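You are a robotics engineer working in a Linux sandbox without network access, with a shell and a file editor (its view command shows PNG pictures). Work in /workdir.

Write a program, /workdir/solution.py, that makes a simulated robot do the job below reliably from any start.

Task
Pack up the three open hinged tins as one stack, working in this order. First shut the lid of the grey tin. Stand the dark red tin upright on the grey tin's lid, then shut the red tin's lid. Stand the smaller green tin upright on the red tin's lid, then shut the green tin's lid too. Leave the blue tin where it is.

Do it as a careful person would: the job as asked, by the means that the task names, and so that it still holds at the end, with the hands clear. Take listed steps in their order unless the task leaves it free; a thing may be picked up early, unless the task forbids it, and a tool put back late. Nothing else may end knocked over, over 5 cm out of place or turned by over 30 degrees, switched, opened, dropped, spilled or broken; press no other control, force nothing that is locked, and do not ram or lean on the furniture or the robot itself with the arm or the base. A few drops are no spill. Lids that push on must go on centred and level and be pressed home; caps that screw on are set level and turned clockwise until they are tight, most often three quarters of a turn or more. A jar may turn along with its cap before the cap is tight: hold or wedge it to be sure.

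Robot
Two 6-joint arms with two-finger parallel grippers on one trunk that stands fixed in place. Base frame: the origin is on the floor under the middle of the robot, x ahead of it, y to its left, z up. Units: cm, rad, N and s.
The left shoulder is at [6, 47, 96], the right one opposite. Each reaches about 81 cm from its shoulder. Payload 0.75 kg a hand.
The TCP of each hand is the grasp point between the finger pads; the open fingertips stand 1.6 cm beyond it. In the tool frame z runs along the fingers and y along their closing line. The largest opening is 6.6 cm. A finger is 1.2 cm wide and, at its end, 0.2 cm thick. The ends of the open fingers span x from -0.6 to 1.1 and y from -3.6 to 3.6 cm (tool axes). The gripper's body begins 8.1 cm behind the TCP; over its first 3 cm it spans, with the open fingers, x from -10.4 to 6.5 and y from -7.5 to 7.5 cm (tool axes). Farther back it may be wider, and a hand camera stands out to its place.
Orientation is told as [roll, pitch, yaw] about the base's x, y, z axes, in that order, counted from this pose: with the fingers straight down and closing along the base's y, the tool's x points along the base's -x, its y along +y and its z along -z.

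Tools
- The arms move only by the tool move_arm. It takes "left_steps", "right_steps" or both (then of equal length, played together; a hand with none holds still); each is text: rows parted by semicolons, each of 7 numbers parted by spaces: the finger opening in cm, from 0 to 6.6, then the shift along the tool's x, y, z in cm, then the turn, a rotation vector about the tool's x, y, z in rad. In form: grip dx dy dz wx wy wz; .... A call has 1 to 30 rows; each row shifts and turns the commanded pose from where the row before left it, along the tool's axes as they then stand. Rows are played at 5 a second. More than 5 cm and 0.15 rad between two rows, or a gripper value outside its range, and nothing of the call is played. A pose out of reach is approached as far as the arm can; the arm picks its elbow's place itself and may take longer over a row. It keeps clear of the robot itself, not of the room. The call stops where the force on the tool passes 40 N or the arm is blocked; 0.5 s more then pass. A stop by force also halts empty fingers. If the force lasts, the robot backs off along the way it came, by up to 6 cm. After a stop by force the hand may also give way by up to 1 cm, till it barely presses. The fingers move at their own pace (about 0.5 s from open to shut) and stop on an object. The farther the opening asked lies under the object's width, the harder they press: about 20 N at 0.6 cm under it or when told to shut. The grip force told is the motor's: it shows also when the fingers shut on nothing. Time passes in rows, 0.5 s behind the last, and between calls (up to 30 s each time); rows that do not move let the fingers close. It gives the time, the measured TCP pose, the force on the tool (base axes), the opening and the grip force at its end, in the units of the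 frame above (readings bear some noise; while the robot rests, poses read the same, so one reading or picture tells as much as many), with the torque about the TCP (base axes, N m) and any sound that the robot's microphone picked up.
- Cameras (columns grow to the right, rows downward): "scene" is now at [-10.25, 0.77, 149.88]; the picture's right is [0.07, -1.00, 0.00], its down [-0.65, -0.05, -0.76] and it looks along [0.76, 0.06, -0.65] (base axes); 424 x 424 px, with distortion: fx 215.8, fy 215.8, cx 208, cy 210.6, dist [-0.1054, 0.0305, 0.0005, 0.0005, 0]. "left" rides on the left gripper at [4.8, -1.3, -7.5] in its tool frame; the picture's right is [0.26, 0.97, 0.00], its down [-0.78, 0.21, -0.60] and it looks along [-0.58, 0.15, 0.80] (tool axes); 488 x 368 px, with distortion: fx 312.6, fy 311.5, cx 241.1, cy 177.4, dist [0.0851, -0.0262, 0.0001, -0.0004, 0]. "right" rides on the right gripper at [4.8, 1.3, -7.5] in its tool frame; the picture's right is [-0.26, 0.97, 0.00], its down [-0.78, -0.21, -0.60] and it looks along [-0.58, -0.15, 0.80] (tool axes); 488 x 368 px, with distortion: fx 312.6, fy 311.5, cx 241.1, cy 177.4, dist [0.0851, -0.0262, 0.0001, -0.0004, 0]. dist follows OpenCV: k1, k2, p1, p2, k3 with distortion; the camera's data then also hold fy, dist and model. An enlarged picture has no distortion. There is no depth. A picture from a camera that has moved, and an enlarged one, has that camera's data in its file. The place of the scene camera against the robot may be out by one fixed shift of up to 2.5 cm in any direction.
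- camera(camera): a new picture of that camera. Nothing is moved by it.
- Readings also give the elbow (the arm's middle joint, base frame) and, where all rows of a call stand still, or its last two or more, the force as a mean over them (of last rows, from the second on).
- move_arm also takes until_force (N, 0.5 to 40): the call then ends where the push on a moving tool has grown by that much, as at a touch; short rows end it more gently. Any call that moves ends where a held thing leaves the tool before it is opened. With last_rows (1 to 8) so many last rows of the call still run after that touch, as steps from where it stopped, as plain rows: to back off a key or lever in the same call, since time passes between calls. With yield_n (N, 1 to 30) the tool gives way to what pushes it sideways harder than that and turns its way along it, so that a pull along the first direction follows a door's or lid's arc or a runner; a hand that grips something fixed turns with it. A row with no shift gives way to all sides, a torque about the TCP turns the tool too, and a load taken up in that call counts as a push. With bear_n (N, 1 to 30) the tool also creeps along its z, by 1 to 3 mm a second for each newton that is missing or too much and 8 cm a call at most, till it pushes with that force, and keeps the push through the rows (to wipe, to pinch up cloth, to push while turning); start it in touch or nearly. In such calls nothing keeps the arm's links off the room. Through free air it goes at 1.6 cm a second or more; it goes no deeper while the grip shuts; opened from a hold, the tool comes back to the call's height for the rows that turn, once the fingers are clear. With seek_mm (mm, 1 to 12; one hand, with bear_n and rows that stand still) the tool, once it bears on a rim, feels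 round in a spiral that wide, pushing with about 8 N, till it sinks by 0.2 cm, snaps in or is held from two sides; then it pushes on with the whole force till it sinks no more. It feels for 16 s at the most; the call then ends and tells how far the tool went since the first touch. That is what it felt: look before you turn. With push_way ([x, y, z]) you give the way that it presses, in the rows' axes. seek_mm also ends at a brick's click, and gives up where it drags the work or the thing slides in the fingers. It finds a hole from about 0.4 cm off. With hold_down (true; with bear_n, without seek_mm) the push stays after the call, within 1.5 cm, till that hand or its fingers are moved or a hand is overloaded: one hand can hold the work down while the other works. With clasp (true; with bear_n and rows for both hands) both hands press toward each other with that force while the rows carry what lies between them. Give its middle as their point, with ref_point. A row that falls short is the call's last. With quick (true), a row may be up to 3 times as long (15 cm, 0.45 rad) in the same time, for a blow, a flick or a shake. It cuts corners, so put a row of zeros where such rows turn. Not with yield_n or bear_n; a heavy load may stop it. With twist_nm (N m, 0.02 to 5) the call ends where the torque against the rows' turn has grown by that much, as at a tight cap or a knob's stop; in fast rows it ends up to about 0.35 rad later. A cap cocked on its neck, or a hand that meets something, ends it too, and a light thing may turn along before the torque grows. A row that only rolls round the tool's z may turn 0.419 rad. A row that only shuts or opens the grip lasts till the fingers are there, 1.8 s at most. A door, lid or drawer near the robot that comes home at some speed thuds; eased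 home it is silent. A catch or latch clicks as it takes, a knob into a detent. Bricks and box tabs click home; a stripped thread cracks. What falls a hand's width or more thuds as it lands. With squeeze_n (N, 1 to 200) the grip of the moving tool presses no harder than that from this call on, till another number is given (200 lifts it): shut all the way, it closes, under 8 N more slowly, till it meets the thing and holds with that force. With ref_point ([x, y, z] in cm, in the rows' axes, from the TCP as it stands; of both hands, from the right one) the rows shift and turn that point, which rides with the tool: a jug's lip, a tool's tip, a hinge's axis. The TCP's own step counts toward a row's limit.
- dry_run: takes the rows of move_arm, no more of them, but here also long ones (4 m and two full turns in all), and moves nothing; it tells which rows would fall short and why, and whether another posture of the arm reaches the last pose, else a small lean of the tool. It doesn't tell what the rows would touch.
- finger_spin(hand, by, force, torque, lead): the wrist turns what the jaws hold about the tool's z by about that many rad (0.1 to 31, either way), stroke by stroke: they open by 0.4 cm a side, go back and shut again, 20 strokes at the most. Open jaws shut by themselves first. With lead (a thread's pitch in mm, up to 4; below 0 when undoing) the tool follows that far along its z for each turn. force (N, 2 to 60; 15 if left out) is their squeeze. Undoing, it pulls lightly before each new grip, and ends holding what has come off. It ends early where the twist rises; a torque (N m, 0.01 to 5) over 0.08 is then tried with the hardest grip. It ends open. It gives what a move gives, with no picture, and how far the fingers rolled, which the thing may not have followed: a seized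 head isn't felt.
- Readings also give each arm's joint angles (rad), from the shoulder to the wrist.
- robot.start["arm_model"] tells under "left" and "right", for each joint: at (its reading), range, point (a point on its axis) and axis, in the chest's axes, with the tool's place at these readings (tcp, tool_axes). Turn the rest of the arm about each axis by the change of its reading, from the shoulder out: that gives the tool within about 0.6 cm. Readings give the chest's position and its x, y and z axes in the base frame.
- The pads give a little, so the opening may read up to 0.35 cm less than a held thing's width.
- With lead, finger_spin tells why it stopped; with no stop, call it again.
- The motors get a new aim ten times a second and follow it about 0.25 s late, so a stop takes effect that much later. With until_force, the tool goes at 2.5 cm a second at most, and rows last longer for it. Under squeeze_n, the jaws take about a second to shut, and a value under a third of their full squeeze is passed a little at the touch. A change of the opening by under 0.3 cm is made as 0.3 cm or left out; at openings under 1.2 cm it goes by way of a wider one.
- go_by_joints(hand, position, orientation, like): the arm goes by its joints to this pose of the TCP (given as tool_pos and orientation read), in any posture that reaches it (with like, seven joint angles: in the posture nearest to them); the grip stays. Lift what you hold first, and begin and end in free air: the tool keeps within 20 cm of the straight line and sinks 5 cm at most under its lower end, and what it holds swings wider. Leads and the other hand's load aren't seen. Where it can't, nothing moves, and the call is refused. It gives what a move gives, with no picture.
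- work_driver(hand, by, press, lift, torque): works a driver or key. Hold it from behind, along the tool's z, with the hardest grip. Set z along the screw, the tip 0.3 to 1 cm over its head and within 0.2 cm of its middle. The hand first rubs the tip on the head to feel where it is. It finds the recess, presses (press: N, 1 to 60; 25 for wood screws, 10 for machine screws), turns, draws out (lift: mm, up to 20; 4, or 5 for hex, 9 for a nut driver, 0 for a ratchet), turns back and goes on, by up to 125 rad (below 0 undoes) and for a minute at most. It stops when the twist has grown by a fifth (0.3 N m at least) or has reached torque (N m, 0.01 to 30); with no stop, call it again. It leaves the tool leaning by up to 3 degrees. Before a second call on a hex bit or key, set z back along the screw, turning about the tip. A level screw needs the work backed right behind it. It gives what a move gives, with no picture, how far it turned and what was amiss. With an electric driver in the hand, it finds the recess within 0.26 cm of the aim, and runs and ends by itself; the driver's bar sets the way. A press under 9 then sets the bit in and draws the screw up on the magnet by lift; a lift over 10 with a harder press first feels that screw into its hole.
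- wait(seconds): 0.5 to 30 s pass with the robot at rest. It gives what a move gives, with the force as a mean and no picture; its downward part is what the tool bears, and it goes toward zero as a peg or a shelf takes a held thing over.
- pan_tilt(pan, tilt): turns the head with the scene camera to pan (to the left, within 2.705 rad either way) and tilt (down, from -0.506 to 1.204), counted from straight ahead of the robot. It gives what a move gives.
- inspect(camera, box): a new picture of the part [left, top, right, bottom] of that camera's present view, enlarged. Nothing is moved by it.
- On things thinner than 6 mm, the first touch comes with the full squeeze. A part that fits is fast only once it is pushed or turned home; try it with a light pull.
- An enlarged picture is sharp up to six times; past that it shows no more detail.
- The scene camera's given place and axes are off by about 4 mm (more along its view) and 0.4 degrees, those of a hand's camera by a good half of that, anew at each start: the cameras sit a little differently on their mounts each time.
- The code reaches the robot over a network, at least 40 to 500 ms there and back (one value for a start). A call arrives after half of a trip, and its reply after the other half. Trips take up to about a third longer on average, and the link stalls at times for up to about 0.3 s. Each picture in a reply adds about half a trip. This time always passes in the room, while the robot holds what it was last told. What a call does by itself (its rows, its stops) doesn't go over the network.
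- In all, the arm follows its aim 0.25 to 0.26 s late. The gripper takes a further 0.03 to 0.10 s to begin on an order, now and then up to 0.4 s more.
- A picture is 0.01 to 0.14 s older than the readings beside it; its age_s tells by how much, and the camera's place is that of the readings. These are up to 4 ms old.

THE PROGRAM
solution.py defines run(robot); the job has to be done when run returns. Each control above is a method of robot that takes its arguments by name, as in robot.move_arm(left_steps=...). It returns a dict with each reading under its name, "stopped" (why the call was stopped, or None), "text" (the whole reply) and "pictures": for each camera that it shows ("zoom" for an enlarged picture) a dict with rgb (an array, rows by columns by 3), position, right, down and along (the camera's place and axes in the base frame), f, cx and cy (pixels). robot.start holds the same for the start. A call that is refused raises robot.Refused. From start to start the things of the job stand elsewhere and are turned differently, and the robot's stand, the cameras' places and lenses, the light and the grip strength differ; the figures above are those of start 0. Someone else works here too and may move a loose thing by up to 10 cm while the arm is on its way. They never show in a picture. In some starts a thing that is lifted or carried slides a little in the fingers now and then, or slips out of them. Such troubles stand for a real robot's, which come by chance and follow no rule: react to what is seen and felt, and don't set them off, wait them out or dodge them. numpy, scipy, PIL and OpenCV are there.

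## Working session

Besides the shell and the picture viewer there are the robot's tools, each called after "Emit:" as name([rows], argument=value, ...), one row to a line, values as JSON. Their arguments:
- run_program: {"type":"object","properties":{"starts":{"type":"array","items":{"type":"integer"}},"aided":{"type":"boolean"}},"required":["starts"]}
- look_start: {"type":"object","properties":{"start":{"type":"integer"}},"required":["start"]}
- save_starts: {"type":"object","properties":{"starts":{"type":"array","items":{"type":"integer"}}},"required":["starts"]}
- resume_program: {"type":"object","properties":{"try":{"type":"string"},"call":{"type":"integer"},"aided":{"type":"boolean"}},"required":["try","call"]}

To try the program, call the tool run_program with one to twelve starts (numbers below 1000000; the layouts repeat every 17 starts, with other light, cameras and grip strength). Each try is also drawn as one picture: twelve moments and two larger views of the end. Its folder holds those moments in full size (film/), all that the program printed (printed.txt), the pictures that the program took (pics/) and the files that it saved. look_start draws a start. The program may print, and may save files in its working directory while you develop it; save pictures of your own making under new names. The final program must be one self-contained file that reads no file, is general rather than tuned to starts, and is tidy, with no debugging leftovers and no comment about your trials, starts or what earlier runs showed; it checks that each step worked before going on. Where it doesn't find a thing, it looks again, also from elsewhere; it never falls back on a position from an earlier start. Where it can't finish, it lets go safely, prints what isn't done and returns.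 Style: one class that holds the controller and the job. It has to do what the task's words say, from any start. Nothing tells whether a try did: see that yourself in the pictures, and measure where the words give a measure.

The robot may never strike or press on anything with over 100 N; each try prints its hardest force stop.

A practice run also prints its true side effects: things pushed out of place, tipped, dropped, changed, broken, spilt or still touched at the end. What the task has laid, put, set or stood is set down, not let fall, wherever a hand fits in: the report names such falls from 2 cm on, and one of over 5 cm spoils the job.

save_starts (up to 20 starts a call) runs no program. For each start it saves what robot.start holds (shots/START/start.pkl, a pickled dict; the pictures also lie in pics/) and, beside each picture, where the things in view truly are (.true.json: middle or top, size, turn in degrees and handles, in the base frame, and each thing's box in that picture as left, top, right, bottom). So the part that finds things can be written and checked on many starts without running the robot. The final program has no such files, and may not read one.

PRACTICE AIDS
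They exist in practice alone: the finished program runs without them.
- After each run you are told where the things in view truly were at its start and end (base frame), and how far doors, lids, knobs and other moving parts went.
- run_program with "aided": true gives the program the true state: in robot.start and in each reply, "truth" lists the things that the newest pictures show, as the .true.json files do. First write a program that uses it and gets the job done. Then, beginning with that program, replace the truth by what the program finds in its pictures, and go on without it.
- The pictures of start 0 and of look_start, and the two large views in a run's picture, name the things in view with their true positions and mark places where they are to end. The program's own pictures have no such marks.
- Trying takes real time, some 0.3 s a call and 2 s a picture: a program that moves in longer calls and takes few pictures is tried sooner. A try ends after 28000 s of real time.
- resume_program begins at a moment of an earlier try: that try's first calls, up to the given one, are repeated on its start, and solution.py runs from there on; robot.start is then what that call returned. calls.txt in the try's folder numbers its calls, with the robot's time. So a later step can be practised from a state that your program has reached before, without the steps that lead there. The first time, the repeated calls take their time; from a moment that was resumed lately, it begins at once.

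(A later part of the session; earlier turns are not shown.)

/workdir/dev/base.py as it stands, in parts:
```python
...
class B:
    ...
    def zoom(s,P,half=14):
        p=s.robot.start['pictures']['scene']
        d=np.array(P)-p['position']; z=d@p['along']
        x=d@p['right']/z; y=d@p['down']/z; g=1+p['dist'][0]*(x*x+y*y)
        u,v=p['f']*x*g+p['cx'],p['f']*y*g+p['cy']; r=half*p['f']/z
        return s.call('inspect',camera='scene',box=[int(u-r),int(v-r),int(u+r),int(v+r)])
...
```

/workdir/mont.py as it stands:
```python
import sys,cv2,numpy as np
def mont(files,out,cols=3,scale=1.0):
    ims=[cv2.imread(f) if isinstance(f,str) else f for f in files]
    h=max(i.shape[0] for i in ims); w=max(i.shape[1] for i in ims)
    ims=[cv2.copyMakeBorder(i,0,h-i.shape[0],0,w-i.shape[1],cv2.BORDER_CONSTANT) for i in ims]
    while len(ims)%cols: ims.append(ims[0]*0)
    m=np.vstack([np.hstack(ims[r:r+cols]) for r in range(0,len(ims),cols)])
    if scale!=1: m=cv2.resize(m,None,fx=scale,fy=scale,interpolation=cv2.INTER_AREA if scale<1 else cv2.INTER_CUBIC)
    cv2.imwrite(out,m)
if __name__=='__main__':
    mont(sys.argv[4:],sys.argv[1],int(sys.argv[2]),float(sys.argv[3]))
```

View /workdir/pics/m.png

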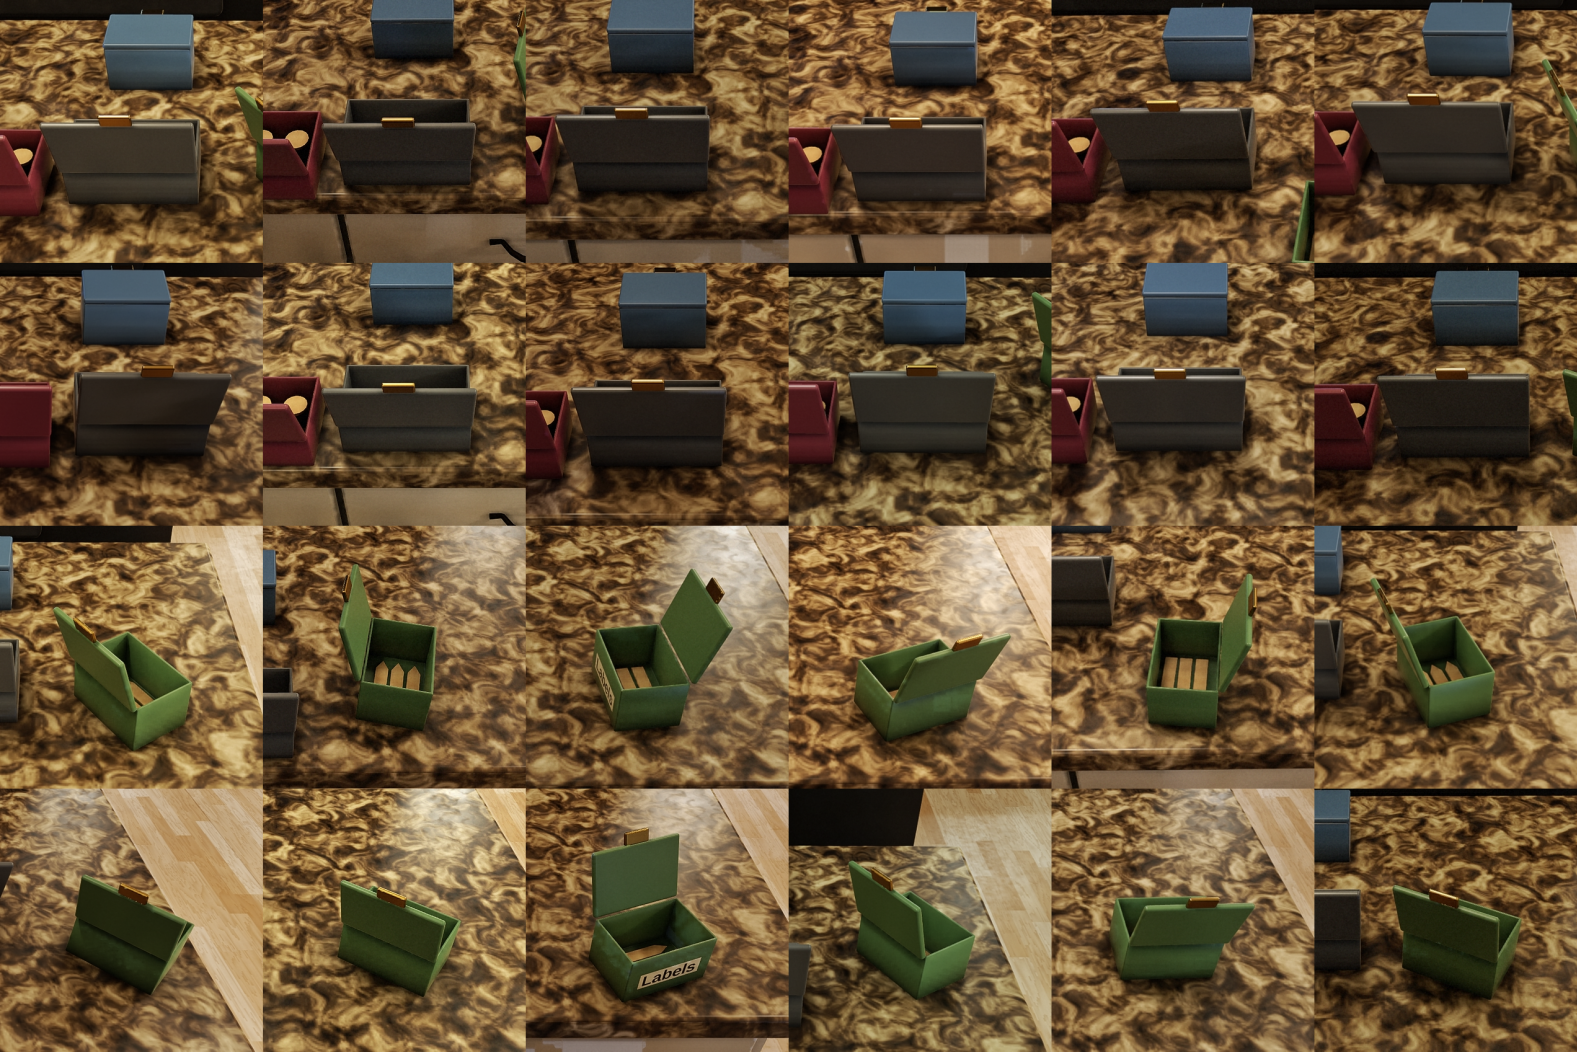

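View /workdir/pics/m2.png

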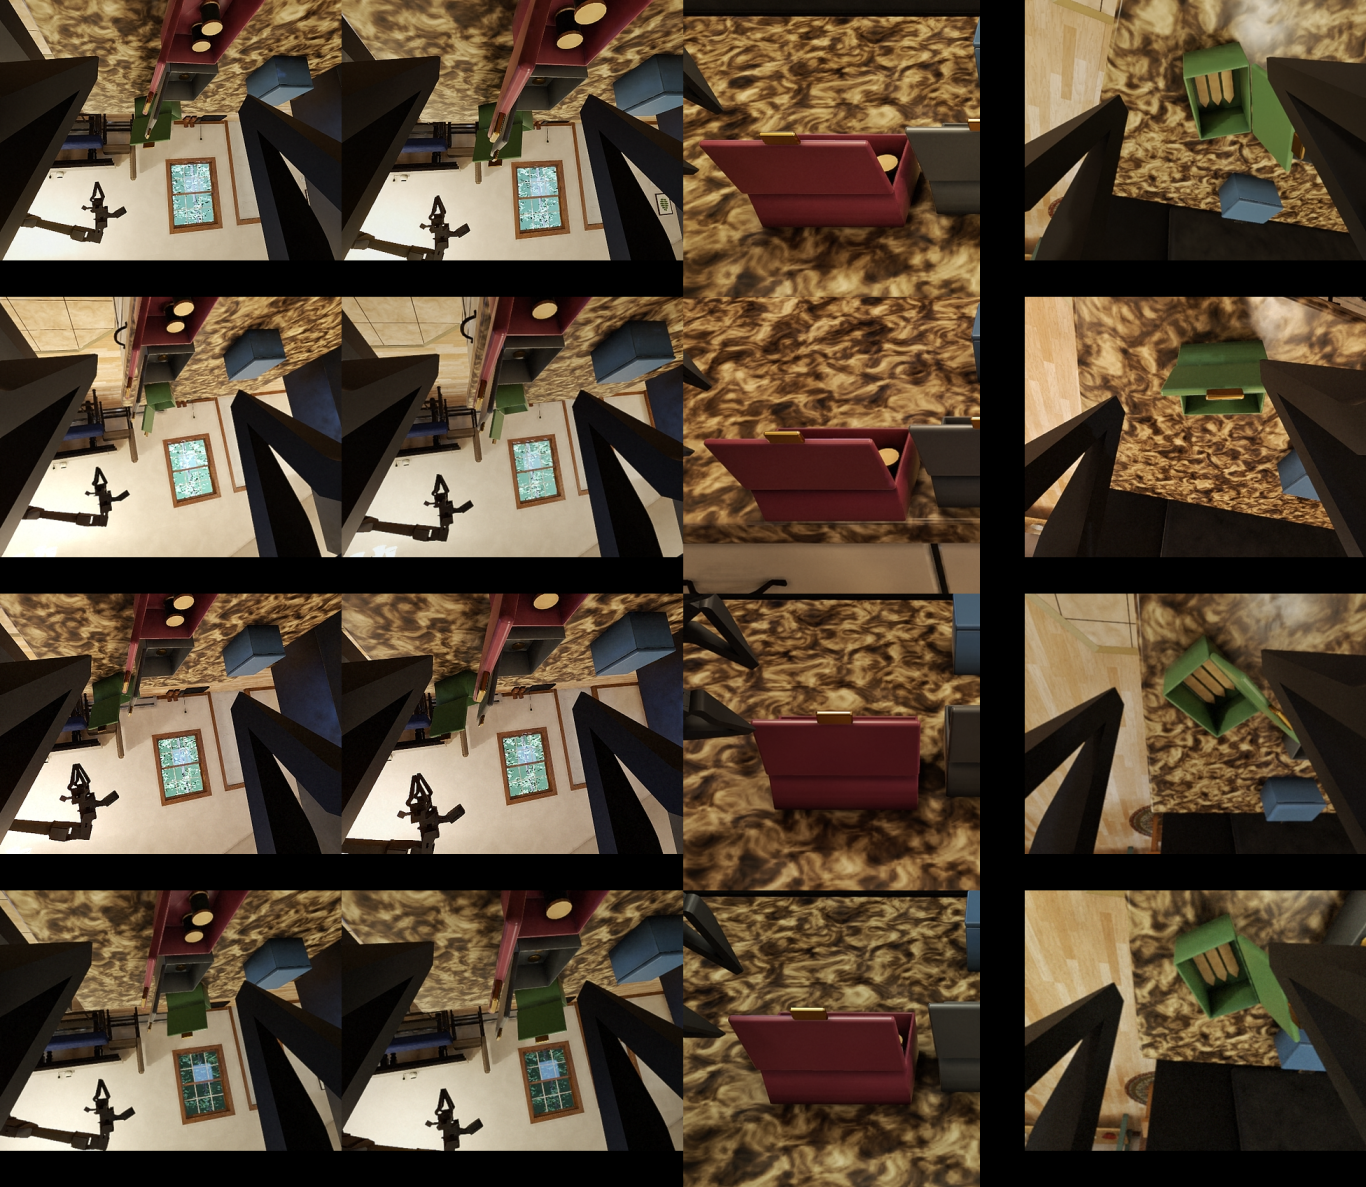

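```bash
cd /workdir; python3 - <<'E'
import pickle,glob,cv2,numpy as np
from mont import mont
L=[pickle.load(open(f,'rb')) for f in sorted(glob.glob('runs/005*/log.pkl'))]
g=lambda l,i:list(l[i]['pictures'].values())[0]['rgb']
def feat(im,s=1.0):
    f=cv2.GaussianBlur(im.astype(np.float32),(0,0),s)+4
    l=np.log(f); return l[...,0]-l[...,1], l[...,1]-l[...,2], np.log(f.mean(2))
out=[]
for l in L:
    H=np.zeros((300,300,3))
    for i,col in ((1,(0,0,1)),(2,(1,0,0)),(3,(0,1,0))):
        a,b,v=feat(g(l,i))
        h,_,_=np.histogram2d(b.ravel(),a.ravel(),bins=300,range=[[-.7,1.5],[-.7,1.5]])
        H+=np.log1p(h)[...,None]*np.array(col)*55
    H=np.clip(H,0,255).astype(np.uint8)[::-1].copy()
    for k in (0,0.5,1.0):
        p=int((k+.7)/2.2*300); cv2.line(H,(p,0),(p,299),(90,90,90)); cv2.line(H,(0,299-p),(299,299-p),(90,90,90))
    out.append(H)
mont(out,'pics/m.png',4,1)
E
```

```text
(no output)
```

View /workdir/pics/m.png

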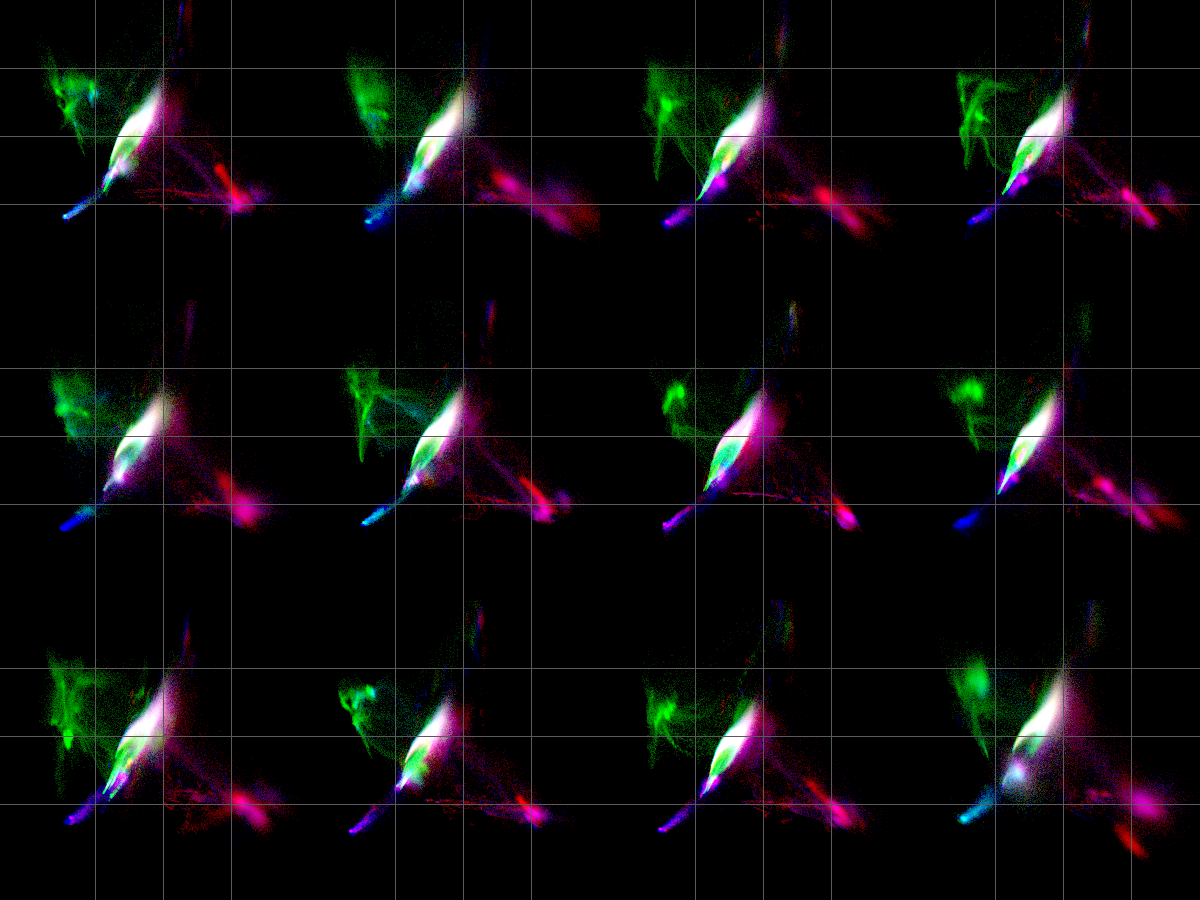

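```bash
cd /workdir; python3 - <<'E'
import pickle,glob,cv2,numpy as np
from mont import mont
L=[pickle.load(open(f,'rb')) for f in sorted(glob.glob('runs/005*/log.pkl'))]
g=lambda l,i:list(l[i]['pictures'].values())[0]['rgb']
out=[]
for l in L:
    f=cv2.GaussianBlur(g(l,2).astype(np.float32),(0,0),1.0)+1
    s=np.log((f[...,0]+f[...,1])/2/f[...,2])
    out.append(cv2.applyColorMap(np.clip(s*220,0,255).astype(np.uint8),cv2.COLORMAP_TURBO)[110:360])
mont(out,'pics/m.png',4,0.8)
E
```

```text
(no output)
```

View /workdir/pics/m.png

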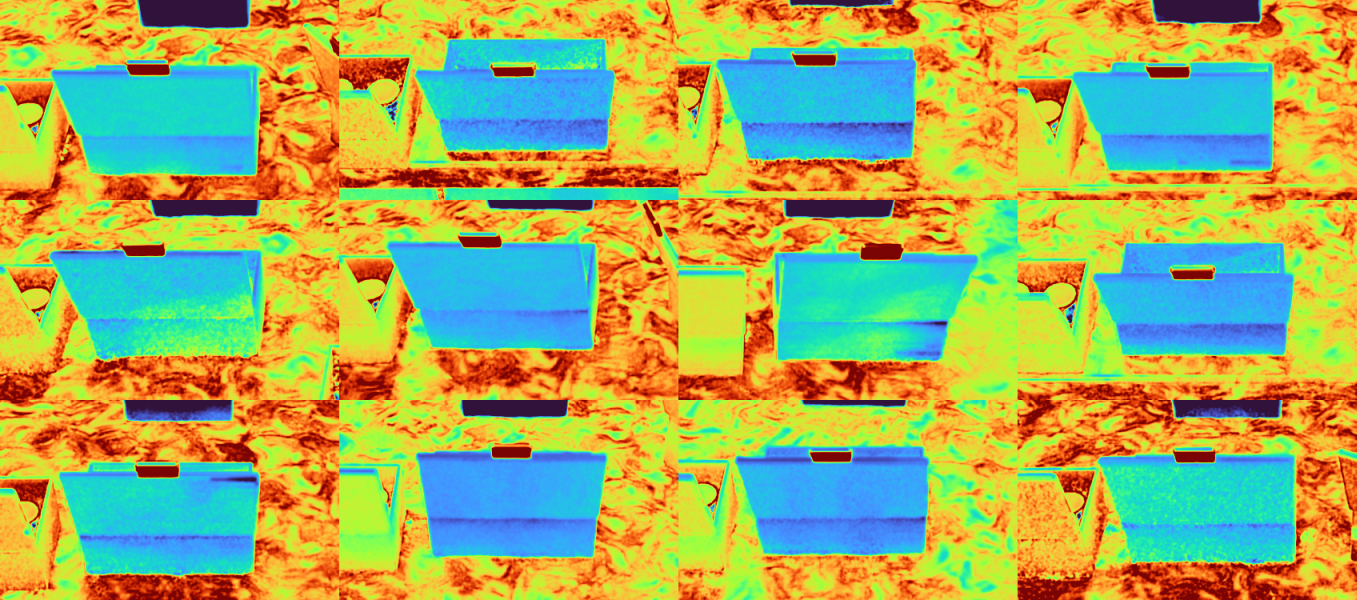

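```bash
cd /workdir; mkdir -p src; cat > src/00_head.py <<'E'
"""Stack three hinged tins and shut their lids.

The tins are found by fitting a box-and-lid model to camera pictures. They are too wide for the
jaws, so they are carried open, pinched by the lid or a wall, and shut with the fingertips.
Units are cm and rad. A tin's frame has its origin in the middle of its foot, x along the hinge,
y toward the hinge and z up.
"""
import itertools
from collections import namedtuple

import cv2
import numpy as np
from scipy.spatial.transform import Rotation

Tin = namedtuple("Tin", "name pos rot lid")
Box = namedtuple("Box", "centre rot half")
Pose = namedtuple("Pose", "pos rot")
Grip = namedtuple("Grip", "hand pose opening cost")

SIZES = {"grey": (15.0, 9.0, 5.5), "red": (15.0, 9.0, 5.5),
         "green": (11.5, 8.0, 6.5), "blue": (11.5, 8.0, 6.5)}
WALL = 0.3
LID_GAP, LID_THICK = 0.05, 0.8
TAB_HALF = (1.6, 0.8, 0.4)
LID_OPEN = np.radians(108)
USUAL_WORKTOP = 90.0

X, Y, Z = np.eye(3)
CORNERS = np.array(list(itertools.product((-1, 1), repeat=3)), float)
DOWN = np.diag([-1.0, 1.0, -1.0])
HANDS = ("left", "right")


def turn(vector):
    return Rotation.from_rotvec(vector).as_matrix()


def turn_vector(rot):
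    return Rotation.from_matrix(rot).as_rotvec()


def unit(vector):
    return vector / np.linalg.norm(vector, axis=-1, keepdims=True)


def wrap(angle):
    return (angle + np.pi) % (2 * np.pi) - np.pi


def yaw_of(rot):
    return np.arctan2(rot[1, 0], rot[0, 0])


def tilt_of(rot):
    return np.arccos(np.clip(rot[2, 2], -1, 1))


def corners_of(box):
    return box.centre + (CORNERS * box.half) @ box.rot.T


def hinge_of(tin):
    """The lid's frame: on the hinge, with -y along the lid and z out of its top."""
    _, width, height = SIZES[tin.name]
    return Pose(tin.pos + tin.rot @ (0, width / 2, height + LID_GAP), tin.rot @ turn(-tin.lid * X))


def parts_of(tin):
    """A tin's body, lid and tab as boxes."""
    length, width, height = SIZES[tin.name]
    at, rot = hinge_of(tin)
    return [Box(tin.pos + tin.rot[:, 2] * height / 2, tin.rot, np.array([length, width, height]) / 2),
            Box(at + rot @ (0, -width / 2, LID_THICK / 2), rot, np.array([length, width, LID_THICK]) / 2),
            Box(at + rot @ (0, -width - TAB_HALF[1], LID_THICK / 2), rot, np.array(TAB_HALF))]


def project(picture, points):
    """Pixels and depths of points in a picture without distortion."""
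    ray = np.asarray(points) - picture["position"]
    depth = np.maximum(ray @ picture["along"], 0.5)
    plane = np.stack([ray @ picture["right"], ray @ picture["down"]], -1) / depth[..., None]
    return picture["f"] * plane + (picture["cx"], picture["cy"]), depth


def ray_entry(eye, points, box, margin):
    """Where the rays from the eye to the points enter a box (1 is at the point, inf is a miss)."""
    start = (eye - box.centre) @ box.rot
    step = (points - eye) @ box.rot
    step = np.where(np.abs(step) < 1e-9, 1e-9, step)
    one, other = (-box.half - margin - start) / step, (box.half + margin - start) / step
    enter, leave = np.minimum(one, other).max(1), np.maximum(one, other).min(1)
    return np.where((enter < leave) & (leave > 0), enter, np.inf)


E
cat > src/20_vision.py <<'E'
    # ----- fitting the tin model to a picture -----

    @staticmethod
    def colour_votes(rgb):
        """For each tin a map from -1 to 1 of how much a pixel has its colour."""
        soft = cv2.GaussianBlur(rgb.astype(np.float32), (0, 0), 1.0)
        red, green, blue = np.moveaxis(np.log(soft + 3), 2, 0)
        rosy, warm = red - green, green - blue
        yellow = warm + rosy / 2
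        votes = {"red": (rosy - 0.55 * warm - 0.33) / 0.1,
                 "green": np.minimum(0.09 - rosy, (warm - rosy - 0.36) / 1.5) / 0.06,
                 "blue": np.minimum((-0.06 - rosy - warm) / 0.08, (soft[..., 2] - 25) / 8)}
        coloured = np.maximum.reduce(list(votes.values()))
        worktop = (coloured < 0) & (yellow > 0.4)
        limit = 0.66 * np.median(yellow[worktop]) if worktop.any() else 0.5
        votes["grey"] = np.minimum((limit - yellow) / 0.08, -coloured)
        return {name: np.clip(vote, -1, 1).astype(np.float32) for name, vote in votes.items()}

    @staticmethod
    def outline_mask(picture, tin, scale=1.0):
        height, width = picture["rgb"].shape[:2]
        mask = np.zeros((round(height * scale), round(width * scale)), np.uint8)
        for box in parts_of(tin)[:2]:
            pixels = (project(picture, corners_of(box))[0] + 0.5) * scale - 0.5
            cv2.fillConvexPoly(mask, cv2.convexHull(np.int32(pixels * 16)), 1, shift=4)
        return mask

    def edge_samples(self, picture, tin, others):
        """Visible points on a tin's edges: place, normal in the picture, on the lid, on the outline."""
        eye, parts = picture["position"], parts_of(tin)
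        found = []
        for index, box in enumerate(parts[:2]):
            local_eye = (eye - box.centre) @ box.rot
            middle = project(picture, box.centre)[0]
            for axis, first, second in itertools.product(range(3), (-1, 1), (-1, 1)):
                signs = np.roll([0, first, second], axis)
                facing = np.sum(signs * local_eye > box.half)
                reach = box.rot[:, axis] * box.half[axis]
                centre = box.centre + box.rot @ (signs * box.half)
                ends = project(picture, [centre - reach, centre + reach])[0]
                count = min(int(np.linalg.norm(ends[1] - ends[0]) / 12), 30)
                if facing == 0 or count < 2:
                    continue
                normal = unit(ends[1] - ends[0])[::-1] * (1, -1)
                normal *= np.sign(normal @ (ends[0] - middle)) or 1
                for along in np.linspace(-1, 1, 2 * count + 1)[1::2]:
                    found.append([*(centre + 0.94 * along * reach), *normal, index, facing == 1])
        found = np.array(found).reshape(-1, 7)
        points, on_lid, outline = found[:, :3], found[:, 5] > 0, found[:, 6] > 0
        pixels = project(picture, points)[0]
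        seen = np.all((pixels > 4) & (pixels < np.array(picture["rgb"].shape[1::-1]) - 5), axis=1)
        seen &= np.isinf(ray_entry(eye, points, parts[2], 0.35))
        for box, other_part in ((parts[0], on_lid), (parts[1], ~on_lid)):
            seen &= ~other_part | (ray_entry(eye, points, box, -0.05) > 1)
            outline &= ~other_part | np.isinf(ray_entry(eye, points, box, 0.3))
        for other in others:
            for box in parts_of(other):
                seen &= ray_entry(eye, points, box, 0.0) > 0.995
        return points[seen], found[seen, 3:5], on_lid[seen], outline[seen]

    @staticmethod
    def profiles(image, pixels, normals, reach):
        """The image across each edge sample, averaged along the edge."""
        across = np.arange(-reach, reach + 1)[None, :, None, None] * normals[:, None, None, :]
        along = np.arange(-5, 6, 2)[None, None, :, None] * (normals[:, ::-1] * (1, -1))[:, None, None, :]
        grid = (pixels[:, None, None, :] + across + along).astype(np.float32)
        flat = grid.reshape(len(pixels), -1, 2)
        values = cv2.remap(image, flat[..., 0], flat[..., 1], cv2.INTER_LINEAR, borderMode=cv2.BORDER_REPLICATE)
        return values.reshape(*grid.shape[:3], -1).mean(2)

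    def measure_edges(self, picture, tin, others, reach, by_colour):
        """How far each visible edge sample lies from the edge in the picture, and how sure that is."""
        points, normals, on_lid, outline = self.edge_samples(picture, tin, others)
        if len(points) == 0:
            return points, normals, on_lid, outline, np.zeros(0), np.zeros(0)
        pixels = project(picture, points)[0]
        clear = self.profiles(picture["hidden"], pixels, normals, min(reach, 8)).max((1, 2)) < 0.4
        places = np.arange(-reach, reach) + 0.5
        if by_colour:
            clear &= outline
            vote = self.profiles(picture["votes"][tin.name], pixels, normals, reach)[..., 0]
            inside = np.cumsum(vote, 1)[:, :-1]
            outside = vote.sum(1, keepdims=True) - inside
            chance = np.exp(inside - outside - (inside - outside).max(1, keepdims=True))
            best = chance.argmax(1)
            rows = np.arange(len(best))
            contrast = np.minimum(inside[rows, best], -outside[rows, best])
            weight = np.clip(contrast / 2, 0, 1)
        else:
            colours = self.profiles(picture["smooth"], pixels, normals, reach)
            slope = np.linalg.norm(np.diff(colours, axis=1), axis=2) / (colours.mean((1, 2))[:, None] + 20)
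            peak = slope.max(1, keepdims=True) + 1e-6
            chance = np.maximum(slope / peak - 0.6, 1e-6) ** 2
            weight = np.clip(peak[:, 0] / 0.08, 0, 1) * np.where(outline, 1.0, 0.4)
        chance /= chance.sum(1, keepdims=True)
        offset = chance @ places
        weight = weight / (1 + np.maximum(chance @ places ** 2 - offset ** 2 - 0.5, 0))
        return points[clear], normals[clear], on_lid[clear], outline[clear], offset[clear], weight[clear]

    def fit(self, picture, group, others, spread, start=None):
        """Move a group of tins as one body, and the first one's lid, till they match the picture.

        spread is the covariance of the shift, the turn and the lid's angle about the poses given;
        start is a first guess of that change. Returns the tins and the change.
        """
        pivot = group[0].pos + group[0].rot[:, 2] * 5
        stiffness = np.linalg.inv(spread + 1e-9 * np.eye(7))
        change = np.zeros(7) if start is None else np.array(start, float)

        def moved():
            rot = turn(change[3:6])
            tins = [tin._replace(pos=pivot + change[:3] + rot @ (tin.pos - pivot), rot=rot @ tin.rot)
                    for tin in group]
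            return [tins[0]._replace(lid=tins[0].lid + change[6])] + tins[1:]

        for reach, by_colour in [(r, True) for r in (20, 20, 12, 12, 7, 7, 5)] + [(3, False)] * 3:
            tins, rows, offsets, weights = moved(), [], [], []
            for tin in tins:
                rest = [other for other in tins + others if other is not tin]
                points, normals, on_lid, _, offset, weight = self.measure_edges(picture, tin, rest, reach, by_colour)
                pixels, depth = project(picture, points)
                lean = np.sum(normals * (pixels - (picture["cx"], picture["cy"])), 1)
                pull = (picture["f"] * normals @ np.array([picture["right"], picture["down"]])
                        - lean[:, None] * picture["along"]) / depth[:, None]
                swing = np.sum(pull * np.cross(points - hinge_of(tin).pos, tin.rot[:, 0]), 1)
                rows.append(np.column_stack([pull, np.cross(points - pivot - change[:3], pull),
                                             swing * on_lid * (tin is tins[0])]))
                offsets.append(offset)
                weights.append(weight)
            rows, offsets, weights = np.vstack(rows), np.concatenate(offsets), np.concatenate(weights)
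            noise, step = 1.0 + 0.2 * reach, np.zeros(7)
            for _ in range(4):
                trust = weights / (1 + ((offsets - rows @ step) / (0.35 * reach)) ** 2) / noise ** 2
                step = np.linalg.solve(rows.T * trust @ rows + stiffness,
                                       rows.T @ (trust * offsets) - stiffness @ change)
            change += step
        return moved(), change

    def agreement(self, picture, tin, others):
        """The share of a tin's visible outline that the picture bears out."""
        *_, offset, weight = self.measure_edges(picture, tin, others, 7, True)
        return np.sum((np.abs(offset) < 2.5) & (weight > 0.25)) / max(len(offset), 16)

    def slide_match(self, picture, tin, within):
        """The shift across the view, up to so many cm, that best lays a tin's outline on its colour."""
        scale = 0.25
        mask = self.outline_mask(picture, tin, scale)
        if not mask.any():
            return -np.inf, np.zeros(3)
        votes = picture["votes"][tin.name] * (1 - picture["hidden"])
        votes = cv2.resize(votes, mask.shape[::-1], interpolation=cv2.INTER_AREA)
        depth = project(picture, tin.pos)[1]
        per_pixel = depth / picture["f"] / scale
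        pad = int(within / per_pixel) + 1
        ring = cv2.dilate(mask, np.ones((7, 7), np.uint8))
        left, top, width, height = cv2.boundingRect(ring)
        pattern = (2.0 * mask - ring)[top:top + height, left:left + width].astype(np.float32)
        votes = cv2.copyMakeBorder(votes, pad, pad, pad, pad, cv2.BORDER_CONSTANT, value=0)
        match = cv2.matchTemplate(votes[top:top + height + 2 * pad, left:left + width + 2 * pad],
                                  pattern, cv2.TM_CCORR)
        _, score, _, (column, row) = cv2.minMaxLoc(match)
        shift = ((column - pad) * picture["right"] + (row - pad) * picture["down"]) * per_pixel
        return score / np.abs(pattern).sum(), shift

E
cat > dev/vt.py <<'E'
import pickle,glob,sys,time
sys.path.insert(0,'/workdir')
from mont import mont
exec(open('/workdir/src/00_head.py').read()+'class V:\n'+open('/workdir/src/20_vision.py').read())
np.set_printoptions(precision=2,suppress=True,linewidth=200)
NAMES={'red':'mending tin','grey':'pocket change tin','green':'plant label tin','blue':'flower bulb tin'}
def truth(recs):
    T={}
    for r in recs:
        d={t['name']:t for t in r['truth']}
        for n,m in NAMES.items():
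            if m+' lid' in d:
                L=d[m+' lid']; ax=-unit(np.array(L['axis'])); R=np.column_stack([ax,np.cross(Z,ax),Z])
                if m in d:
                    R=turn(Z*np.radians(d[m]['yaw'])); p=np.array(d[m]['centre']); p[2]=d[m]['foot_top_z'][0]
                else: p=np.array(L['pivot'])-R@(0,SIZES[n][1]/2,SIZES[n][2]+.1)
                T[n]=Tin(n,p,R,np.radians(L['now']))
    if 'blue' not in T and 'grey' in T: T['blue']=Tin('blue',T['grey'].pos+(22,0,0),T['grey'].rot,0.)
    return T
v=V()
def prep(rec,hand=False):
    p=dict(list(rec['pictures'].values())[0]); p['votes']=v.colour_votes(p['rgb'])
    p['smooth']=cv2.GaussianBlur(p['rgb'].astype(np.float32),(0,0),0.7)
    p['hidden']=np.zeros(p['rgb'].shape[:2],np.float32)
    if hand: p['hidden']=((p['votes']['grey']>0)&(p['smooth'].max(2)<75)).astype(np.float32)
    return p
def draw(p,tins,k=1,im=None):
    if im is None: im=cv2.resize(p['rgb'][...,::-1],None,fx=k,fy=k,interpolation=cv2.INTER_CUBIC)
    for t in tins:
        for b in parts_of(t):
            u,d=project(p,corners_of(b))
            if d.min()<1: continue
            u=(u+.5)*k-.5
            for i in range(8):
                for j in (1,2,4):
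                    if not i&j: cv2.line(im,tuple(np.int32(u[i]*16).tolist()),tuple(np.int32(u[i|j]*16).tolist()),(255,255,0),1,cv2.LINE_AA,4)
    return im
E
cat > dev/t2.py <<'E'
from vt import *
ims=[];res={}
for f in sorted(glob.glob('/workdir/runs/005*/log.pkl')):
    L=pickle.load(open(f,'rb')); T=truth(L); line=[]
    for i,n in ((1,'red'),(2,'grey'),(3,'green')):
        p=prep(L[i]); t0=time.time()
        sc,sh=v.slide_match(p,T[n],4)
        S=np.diag([3,3,3,0,0,.2,.03])**2
        (t,),ch=v.fit(p,[T[n]],[],S,np.r_[sh,0,0,0,0])
        line.append(f"{n} {ch[:3]} {np.degrees(ch[5:]).round(1)} {v.agreement(p,t,[]):.2f}")
        ims.append(draw(p,[t],2)[130:720,100:760]); res[f,n]=t
    print(f[-10:-8],*line)
mont([ims[i] for i in (2,4,8,21,22,26)],'/workdir/pics/m.png',3,0.85)
pickle.dump({k:tuple(t) for k,t in res.items()},open('scenefits.pkl','wb'))
E
cd dev; time python3 t2.py
```

```text
18 red [-0.73  0.48  0.42] [ 0.1 -1.1] 0.85 grey [-1.3   0.05  0.97] [0.8 0.1] 0.87 green [-0.38 -0.18 -0.03] [ 0.7 -1.2] 0.94
19 red [ 1.85 -0.7  -0.22] [ 0.3 -1.3] 0.93 grey [ 2.01 -0.78 -0.35] [ 0.2 -1.7] 0.85 green [ 1.89 -1.19 -0.02] [0.4 0. ] 1.00
21 red [0.61 2.15 1.04] [ 0.4 -0.5] 0.87 grey [0.58 1.95 1.13] [-0.  -0.4] 1.00 green [0.78 1.73 1.07] [-0.4 -0.1] 0.81
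23 red [-0.18  0.62 -0.03] [ 0.2 -1.1] 0.93 grey [-0.48  0.27  0.37] [ 0.4 -0.4] 1.00 green [ 0.35 -0.05 -0.42] [-0.2 -0.9] 0.83
24 red [0.98 0.28 0.71] [ 0.5 -1.5] 0.63 grey [0.95 0.08 0.89] [ 1.  -1.2] 0.49 green [ 1.64 -0.2   0.28] [ 0.9 -0.3] 0.98
25 red [2.32 0.92 0.89] [-0.2 -1.5] 0.80 grey [1.54 0.42 1.56] [ 0.2 -0.4] 0.72 green [1.97 0.34 1.11] [ 0.3 -0. ] 0.79
26 red [ 0.88 -0.87  0.86] [1.2 0.1] 0.77 grey [ 0.62 -1.05  1.07] [-1.2 -0.9] 0.89 green [ 0.7  -1.12  0.89] [ 0.7 -0.5] 1.00
27 red [ 0.97 -0.91  0.22] [-0.1 -2. ] 0.88 grey [ 0.83 -1.07  0.45] [ 0.6 -1.8] 0.77 green [ 0.87 -1.37  0.64] [ 0.3 -1. ] 1.00
28 red [-1.04  0.52  0.71] [ 0.1 -1.1] 0.85 grey [-1.86  0.24  1.23] [ 0.1 -1.8] 0.28 green [-0.88 -0.    0.59] [ 0.2 -0.4] 0.88
31 red [2.13 0.11 0.05] [-0.1 -0.3] 0.90 grey [1.55 0.01 0.47] [-0.7 -1. ] 1.00 green [ 2.51 -0.43 -0.52] [-0.6 -1.1] 1.00
32 red [ 2.13  1.27 -0.09] [ 0.3 -1.3] 0.83 grey [ 2.13  1.13 -0.17] [ 0.9 -0.6] 0.85 green [ 2.44  0.77 -0.4 ] [ 0.1 -0.8] 1.00
33 red [ 0.53 -1.54  0.77] [-0.  -0.2] 0.76 grey [ 0.01 -1.76  1.28] [ 0.4 -0.2] 0.94 green [ 0.35 -1.9   0.96] [ 0.6 -0.2] 0.98
real	0m1.876s
user	0m1.801s
sys	0m0.186s
```

View /workdir/pics/m.png

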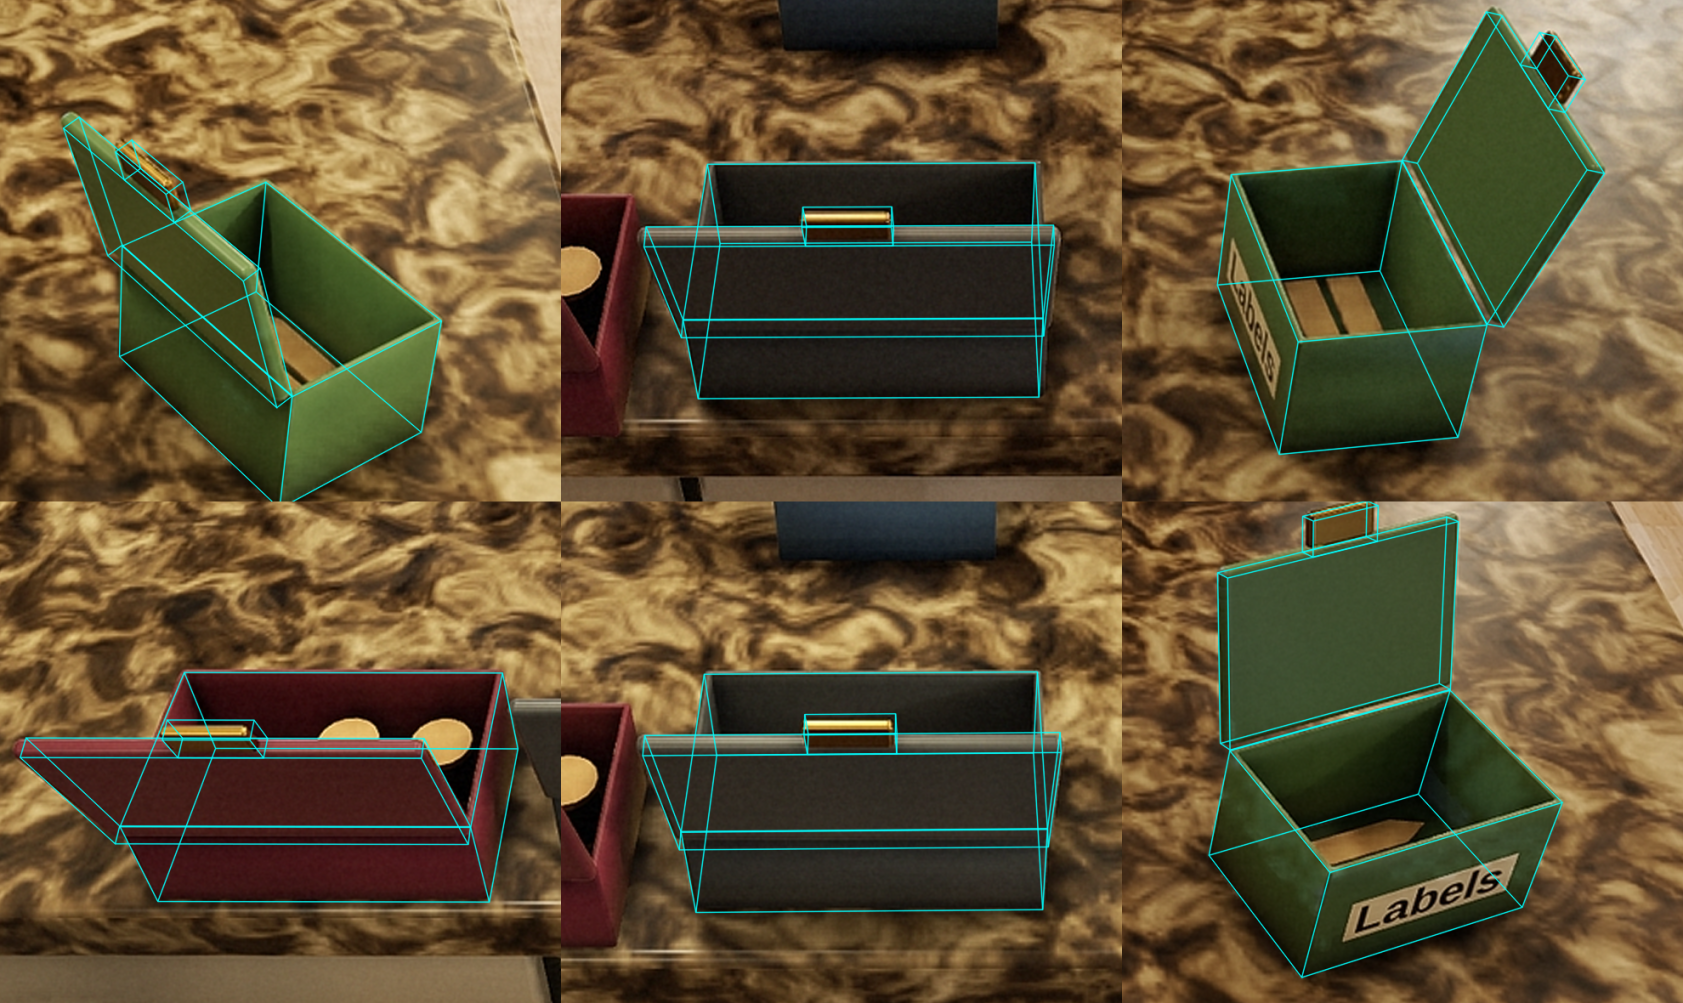

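```bash
cd /workdir; python3 - <<'E'
import re
s=open('src/00_head.py').read()
s=s.replace("LID_GAP, LID_THICK = 0.05, 0.8\nTAB_HALF = (1.6, 0.8, 0.4)","LID_GAP, LID_THICK, LID_SIDE, LID_FRONT, LID_BACK = 0.1, 0.7, 0.15, 0.15, 0.0\nTAB_HALF = (1.6, 0.8, 0.3)")
s=s.replace("""            Box(at + rot @ (0, -width / 2, LID_THICK / 2), rot, np.array([length, width, LID_THICK]) / 2),
            Box(at + rot @ (0, -width - TAB_HALF[1], LID_THICK / 2), rot, np.array(TAB_HALF))]""","""            Box(at + rot @ (0, -(width + LID_FRONT - LID_BACK) / 2, LID_THICK / 2), rot,
                np.array([length + 2 * LID_SIDE, width + LID_FRONT + LID_BACK, LID_THICK]) / 2),
            Box(at + rot @ (0, -width - LID_FRONT - TAB_HALF[1], LID_THICK / 2), rot, np.array(TAB_HALF))]""")
open('src/00_head.py','w').write(s)
E
cat > dev/t3.py <<'E'
import vt
from vt import *
D=[]
for f in sorted(glob.glob('/workdir/runs/005*/log.pkl')):
    L=pickle.load(open(f,'rb')); T=truth(L)
    for i,n in ((1,'red'),(2,'grey'),(3,'green')):
        p=prep(L[i]); D.append((p,T[n],v.slide_match(p,T[n],4)[1]))
def ev(x,show=False):
    vt.LID_GAP,vt.LID_THICK,vt.LID_SIDE,vt.LID_FRONT,vt.LID_BACK=x
    c=[];C=[]
    for p,t0,sh in D:
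        (t,),ch=v.fit(p,[t0],[],np.diag([3,3,3,0,0,.2,.001])**2,np.r_[sh,0,0,0,0])
        *_,ol,o,w=v.measure_edges(p,t,[],3,False)
        w=w*ol; c.append(np.sum(w*np.minimum(o*o,4))/w.sum()); C.append(np.r_[ch[:3],ch[:3]@unit(t0.pos-p['position']),np.degrees(ch[5])])
    C=np.array(C).reshape(-1,3,5); d=C-C.mean(1,keepdims=True)
    if show: print(d.mean(0),'\n',d.std(0))
    return np.mean(c)
x=np.array([.1,.7,.15,.15,0.]); best=ev(x)
for st in (.1,.05,.05):
    for i in range(5):
        for sg in (1,-1):
            while True:
                y=x.copy(); y[i]+=sg*st; e=ev(y)
                if e<best: x,best=y,e
                else: break
    print(x,best)
ev(x,True)
E
cd dev; time python3 t3.py
```

```text
[ 0.2   0.6   0.15 -0.05 -0.1 ] 0.77361910327251
[ 0.2   0.6   0.15 -0.05 -0.05] 0.7727895267132037
[ 0.2   0.6   0.15 -0.05 -0.05] 0.7727895267132037
[[-0.01  0.22  0.01 -0.01 -0.13]
 [-0.08  0.03  0.05 -0.11  0.06]
 [ 0.09 -0.25 -0.06  0.12  0.07]] 
 [[0.18 0.05 0.13 0.26 0.33]
 [0.14 0.05 0.15 0.21 0.27]
 [0.15 0.05 0.14 0.23 0.38]]
real	0m39.739s
user	0m39.677s
sys	0m0.236s
```

```bash
cd /workdir; python3 - <<'E'
s=open('src/00_head.py').read()
s=s.replace("LID_GAP, LID_THICK, LID_SIDE, LID_FRONT, LID_BACK = 0.1, 0.7, 0.15, 0.15, 0.0","LID_GAP, LID_THICK, LID_OVERHANG = 0.15, 0.62, 0.15")
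s=s.replace("-(width + LID_FRONT - LID_BACK) / 2","-width / 2").replace("length + 2 * LID_SIDE, width + LID_FRONT + LID_BACK,","length + 2 * LID_OVERHANG, width,").replace("-width - LID_FRONT - TAB","-width - TAB")
open('src/00_head.py','w').write(s)
E
cat > dev/t4.py <<'E'
from vt import *
ims=[]
for f in sorted(glob.glob('/workdir/runs/005*/log.pkl')):
    L=pickle.load(open(f,'rb')); T=truth(L); line=[]
    for i,n,h in ((7,'green','right'),(4,'red','left'),(5,'red','left')):
        p=prep(L[i],True)
        sc,sh=v.slide_match(p,T[n],5)
        tcp=np.array(L[i][h+'_tool_pos']); piv=T[n].pos+5*Z
        r=piv-tcp; K=np.array([[0,r[2],-r[1]],[-r[2],0,r[0]],[r[1],-r[0],0]])
        A=np.eye(7); A[:3,3:6]=K
        S=A@np.diag([1.5,1.5,1.5,.06,.06,.06,.001])**2@A.T
        w=np.cross(r,sh)/(r@r)*0.6
        grp=[T[n]]+[T[m] for m in ('red','green','blue') if m!=n]
        g,ch=v.fit(p,grp,[T['grey']],S,np.r_[sh,w,0])
        Re=turn(ch[3:6]).T
        e=(piv-Re@(piv+ch[:3]-tcp))-tcp
        Rt=Rotation.from_euler('xyz',L[i][h+'_orientation']).as_matrix()@DOWN
        line.append(f"{h[0]} {e.round(1)} {np.degrees(-ch[3:6]).round(1)} {v.agreement(p,g[0],g[1:]+[T['grey']]):.2f} |")
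        ims.append(draw(p,g,1))
    print(f[-10:-8],*line)
mont([ims[i] for i in (0,1,3,5,9,10,18,19,27,28,33,35)],'/workdir/pics/m.png',4,0.8)
E
cd dev; time python3 t4.py
```

```text
18 r [ 0.1 -0.3  0.1] [ 0.8  2.  -2.6] 0.89 | l [-0.4 -0.1 -0.2] [1.8 5.4 0.1] 0.94 | l [-0.5 -0.3 -0.5] [ 2.2  4.7 -0.5] 0.77 |
19 r [-0.9 -1.6  2. ] [-3.3 -1.3 -0.7] 0.62 | l [-0.5  1.9  0.7] [ 4.   1.4 -0.5] 0.78 | l [-1.5  1.3  1.2] [ 3.9 -2.4  0.3] 0.67 |
21 r [0.  0.1 0.3] [ 0.3  1.4 -2.7] 1.00 | l [0.1 1.2 0.9] [ 1.5 -1.6 -2.7] 1.00 | l [-0.4  1.1  1.1] [ 1.6 -1.7 -2.4] 0.82 |
23 r [-0.2  0.5  0.3] [-4.4 -3.8  1.7] 0.86 | l [0.  1.  1.3] [-1.4 -1.5  1.6] 0.75 | l [-0.2  1.4  1.5] [-1.6 -0.7  1.9] 0.90 |
24 r [-0.8 -0.3  0.9] [2.4 3.  1.9] 1.00 | l [-0.2 -0.1  0.1] [ 2.1  1.  -0.5] 1.00 | l [-0.2 -0.2 -0.2] [ 2.   0.5 -0.8] 0.90 |
25 r [-0.1  0.1  0.6] [-0.8 -0.7 -2. ] 0.80 | l [0.  0.7 0.3] [1.6 0.5 0.9] 1.00 | l [-0.9  1.2  0.9] [ 2.3 -0.4  1.6] 0.77 |
26 r [-0.4  0.3  0.6] [-0.4  1.9  1.3] 0.87 | l [0.3 0.5 1.2] [-2.9 -1.   2.4] 0.88 | l [0.4 0.3 0.8] [-3.1 -0.7  2.4] 0.81 |
27 r [-0.1 -0.8  0.2] [-1.5  5.1  0.9] 0.97 | l [-0.1  1.   0.1] [ 3.3  3.3 -2.1] 0.94 | l [-0.1  1.  -0.3] [ 4.3  0.9 -2.2] 0.95 |
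28 r [-0.   0.   0.3] [ 1.  -0.5  1.1] 1.00 | l [-0.1  0.5  0.8] [-2.3  2.6  3.8] 0.95 | l [-0.   0.3  0.6] [-2.4  3.1  3.7] 0.55 |
31 r [-0.1  0.3 -0.1] [-1.2 -3.  -2.9] 0.85 | l [-0.  -0.1  0.3] [ 2.7  0.9 -2. ] 1.00 | l [ 0.1 -0.  -0.3] [ 2.4  0.1 -2.4] 0.88 |
32 r [-0.8  0.2  0.7] [ 0.5  0.3 -1.1] 1.00 | l [-0.4  0.3  0.1] [3.9 1.1 0.4] 1.00 | l [-0.1 -0.1 -0. ] [ 3.4  0.3 -0.1] 0.80 |
33 r [-0.6 -0.2  0.6] [ 1.5  1.9 -1. ] 0.87 | l [0.  0.8 1.5] [-3.5  0.2  2.4] 0.81 | l [-0.1  0.7  1.3] [-3.4  0.9  2.9] 0.95 |
real	0m3.667s
user	0m3.747s
sys	0m0.095s
```

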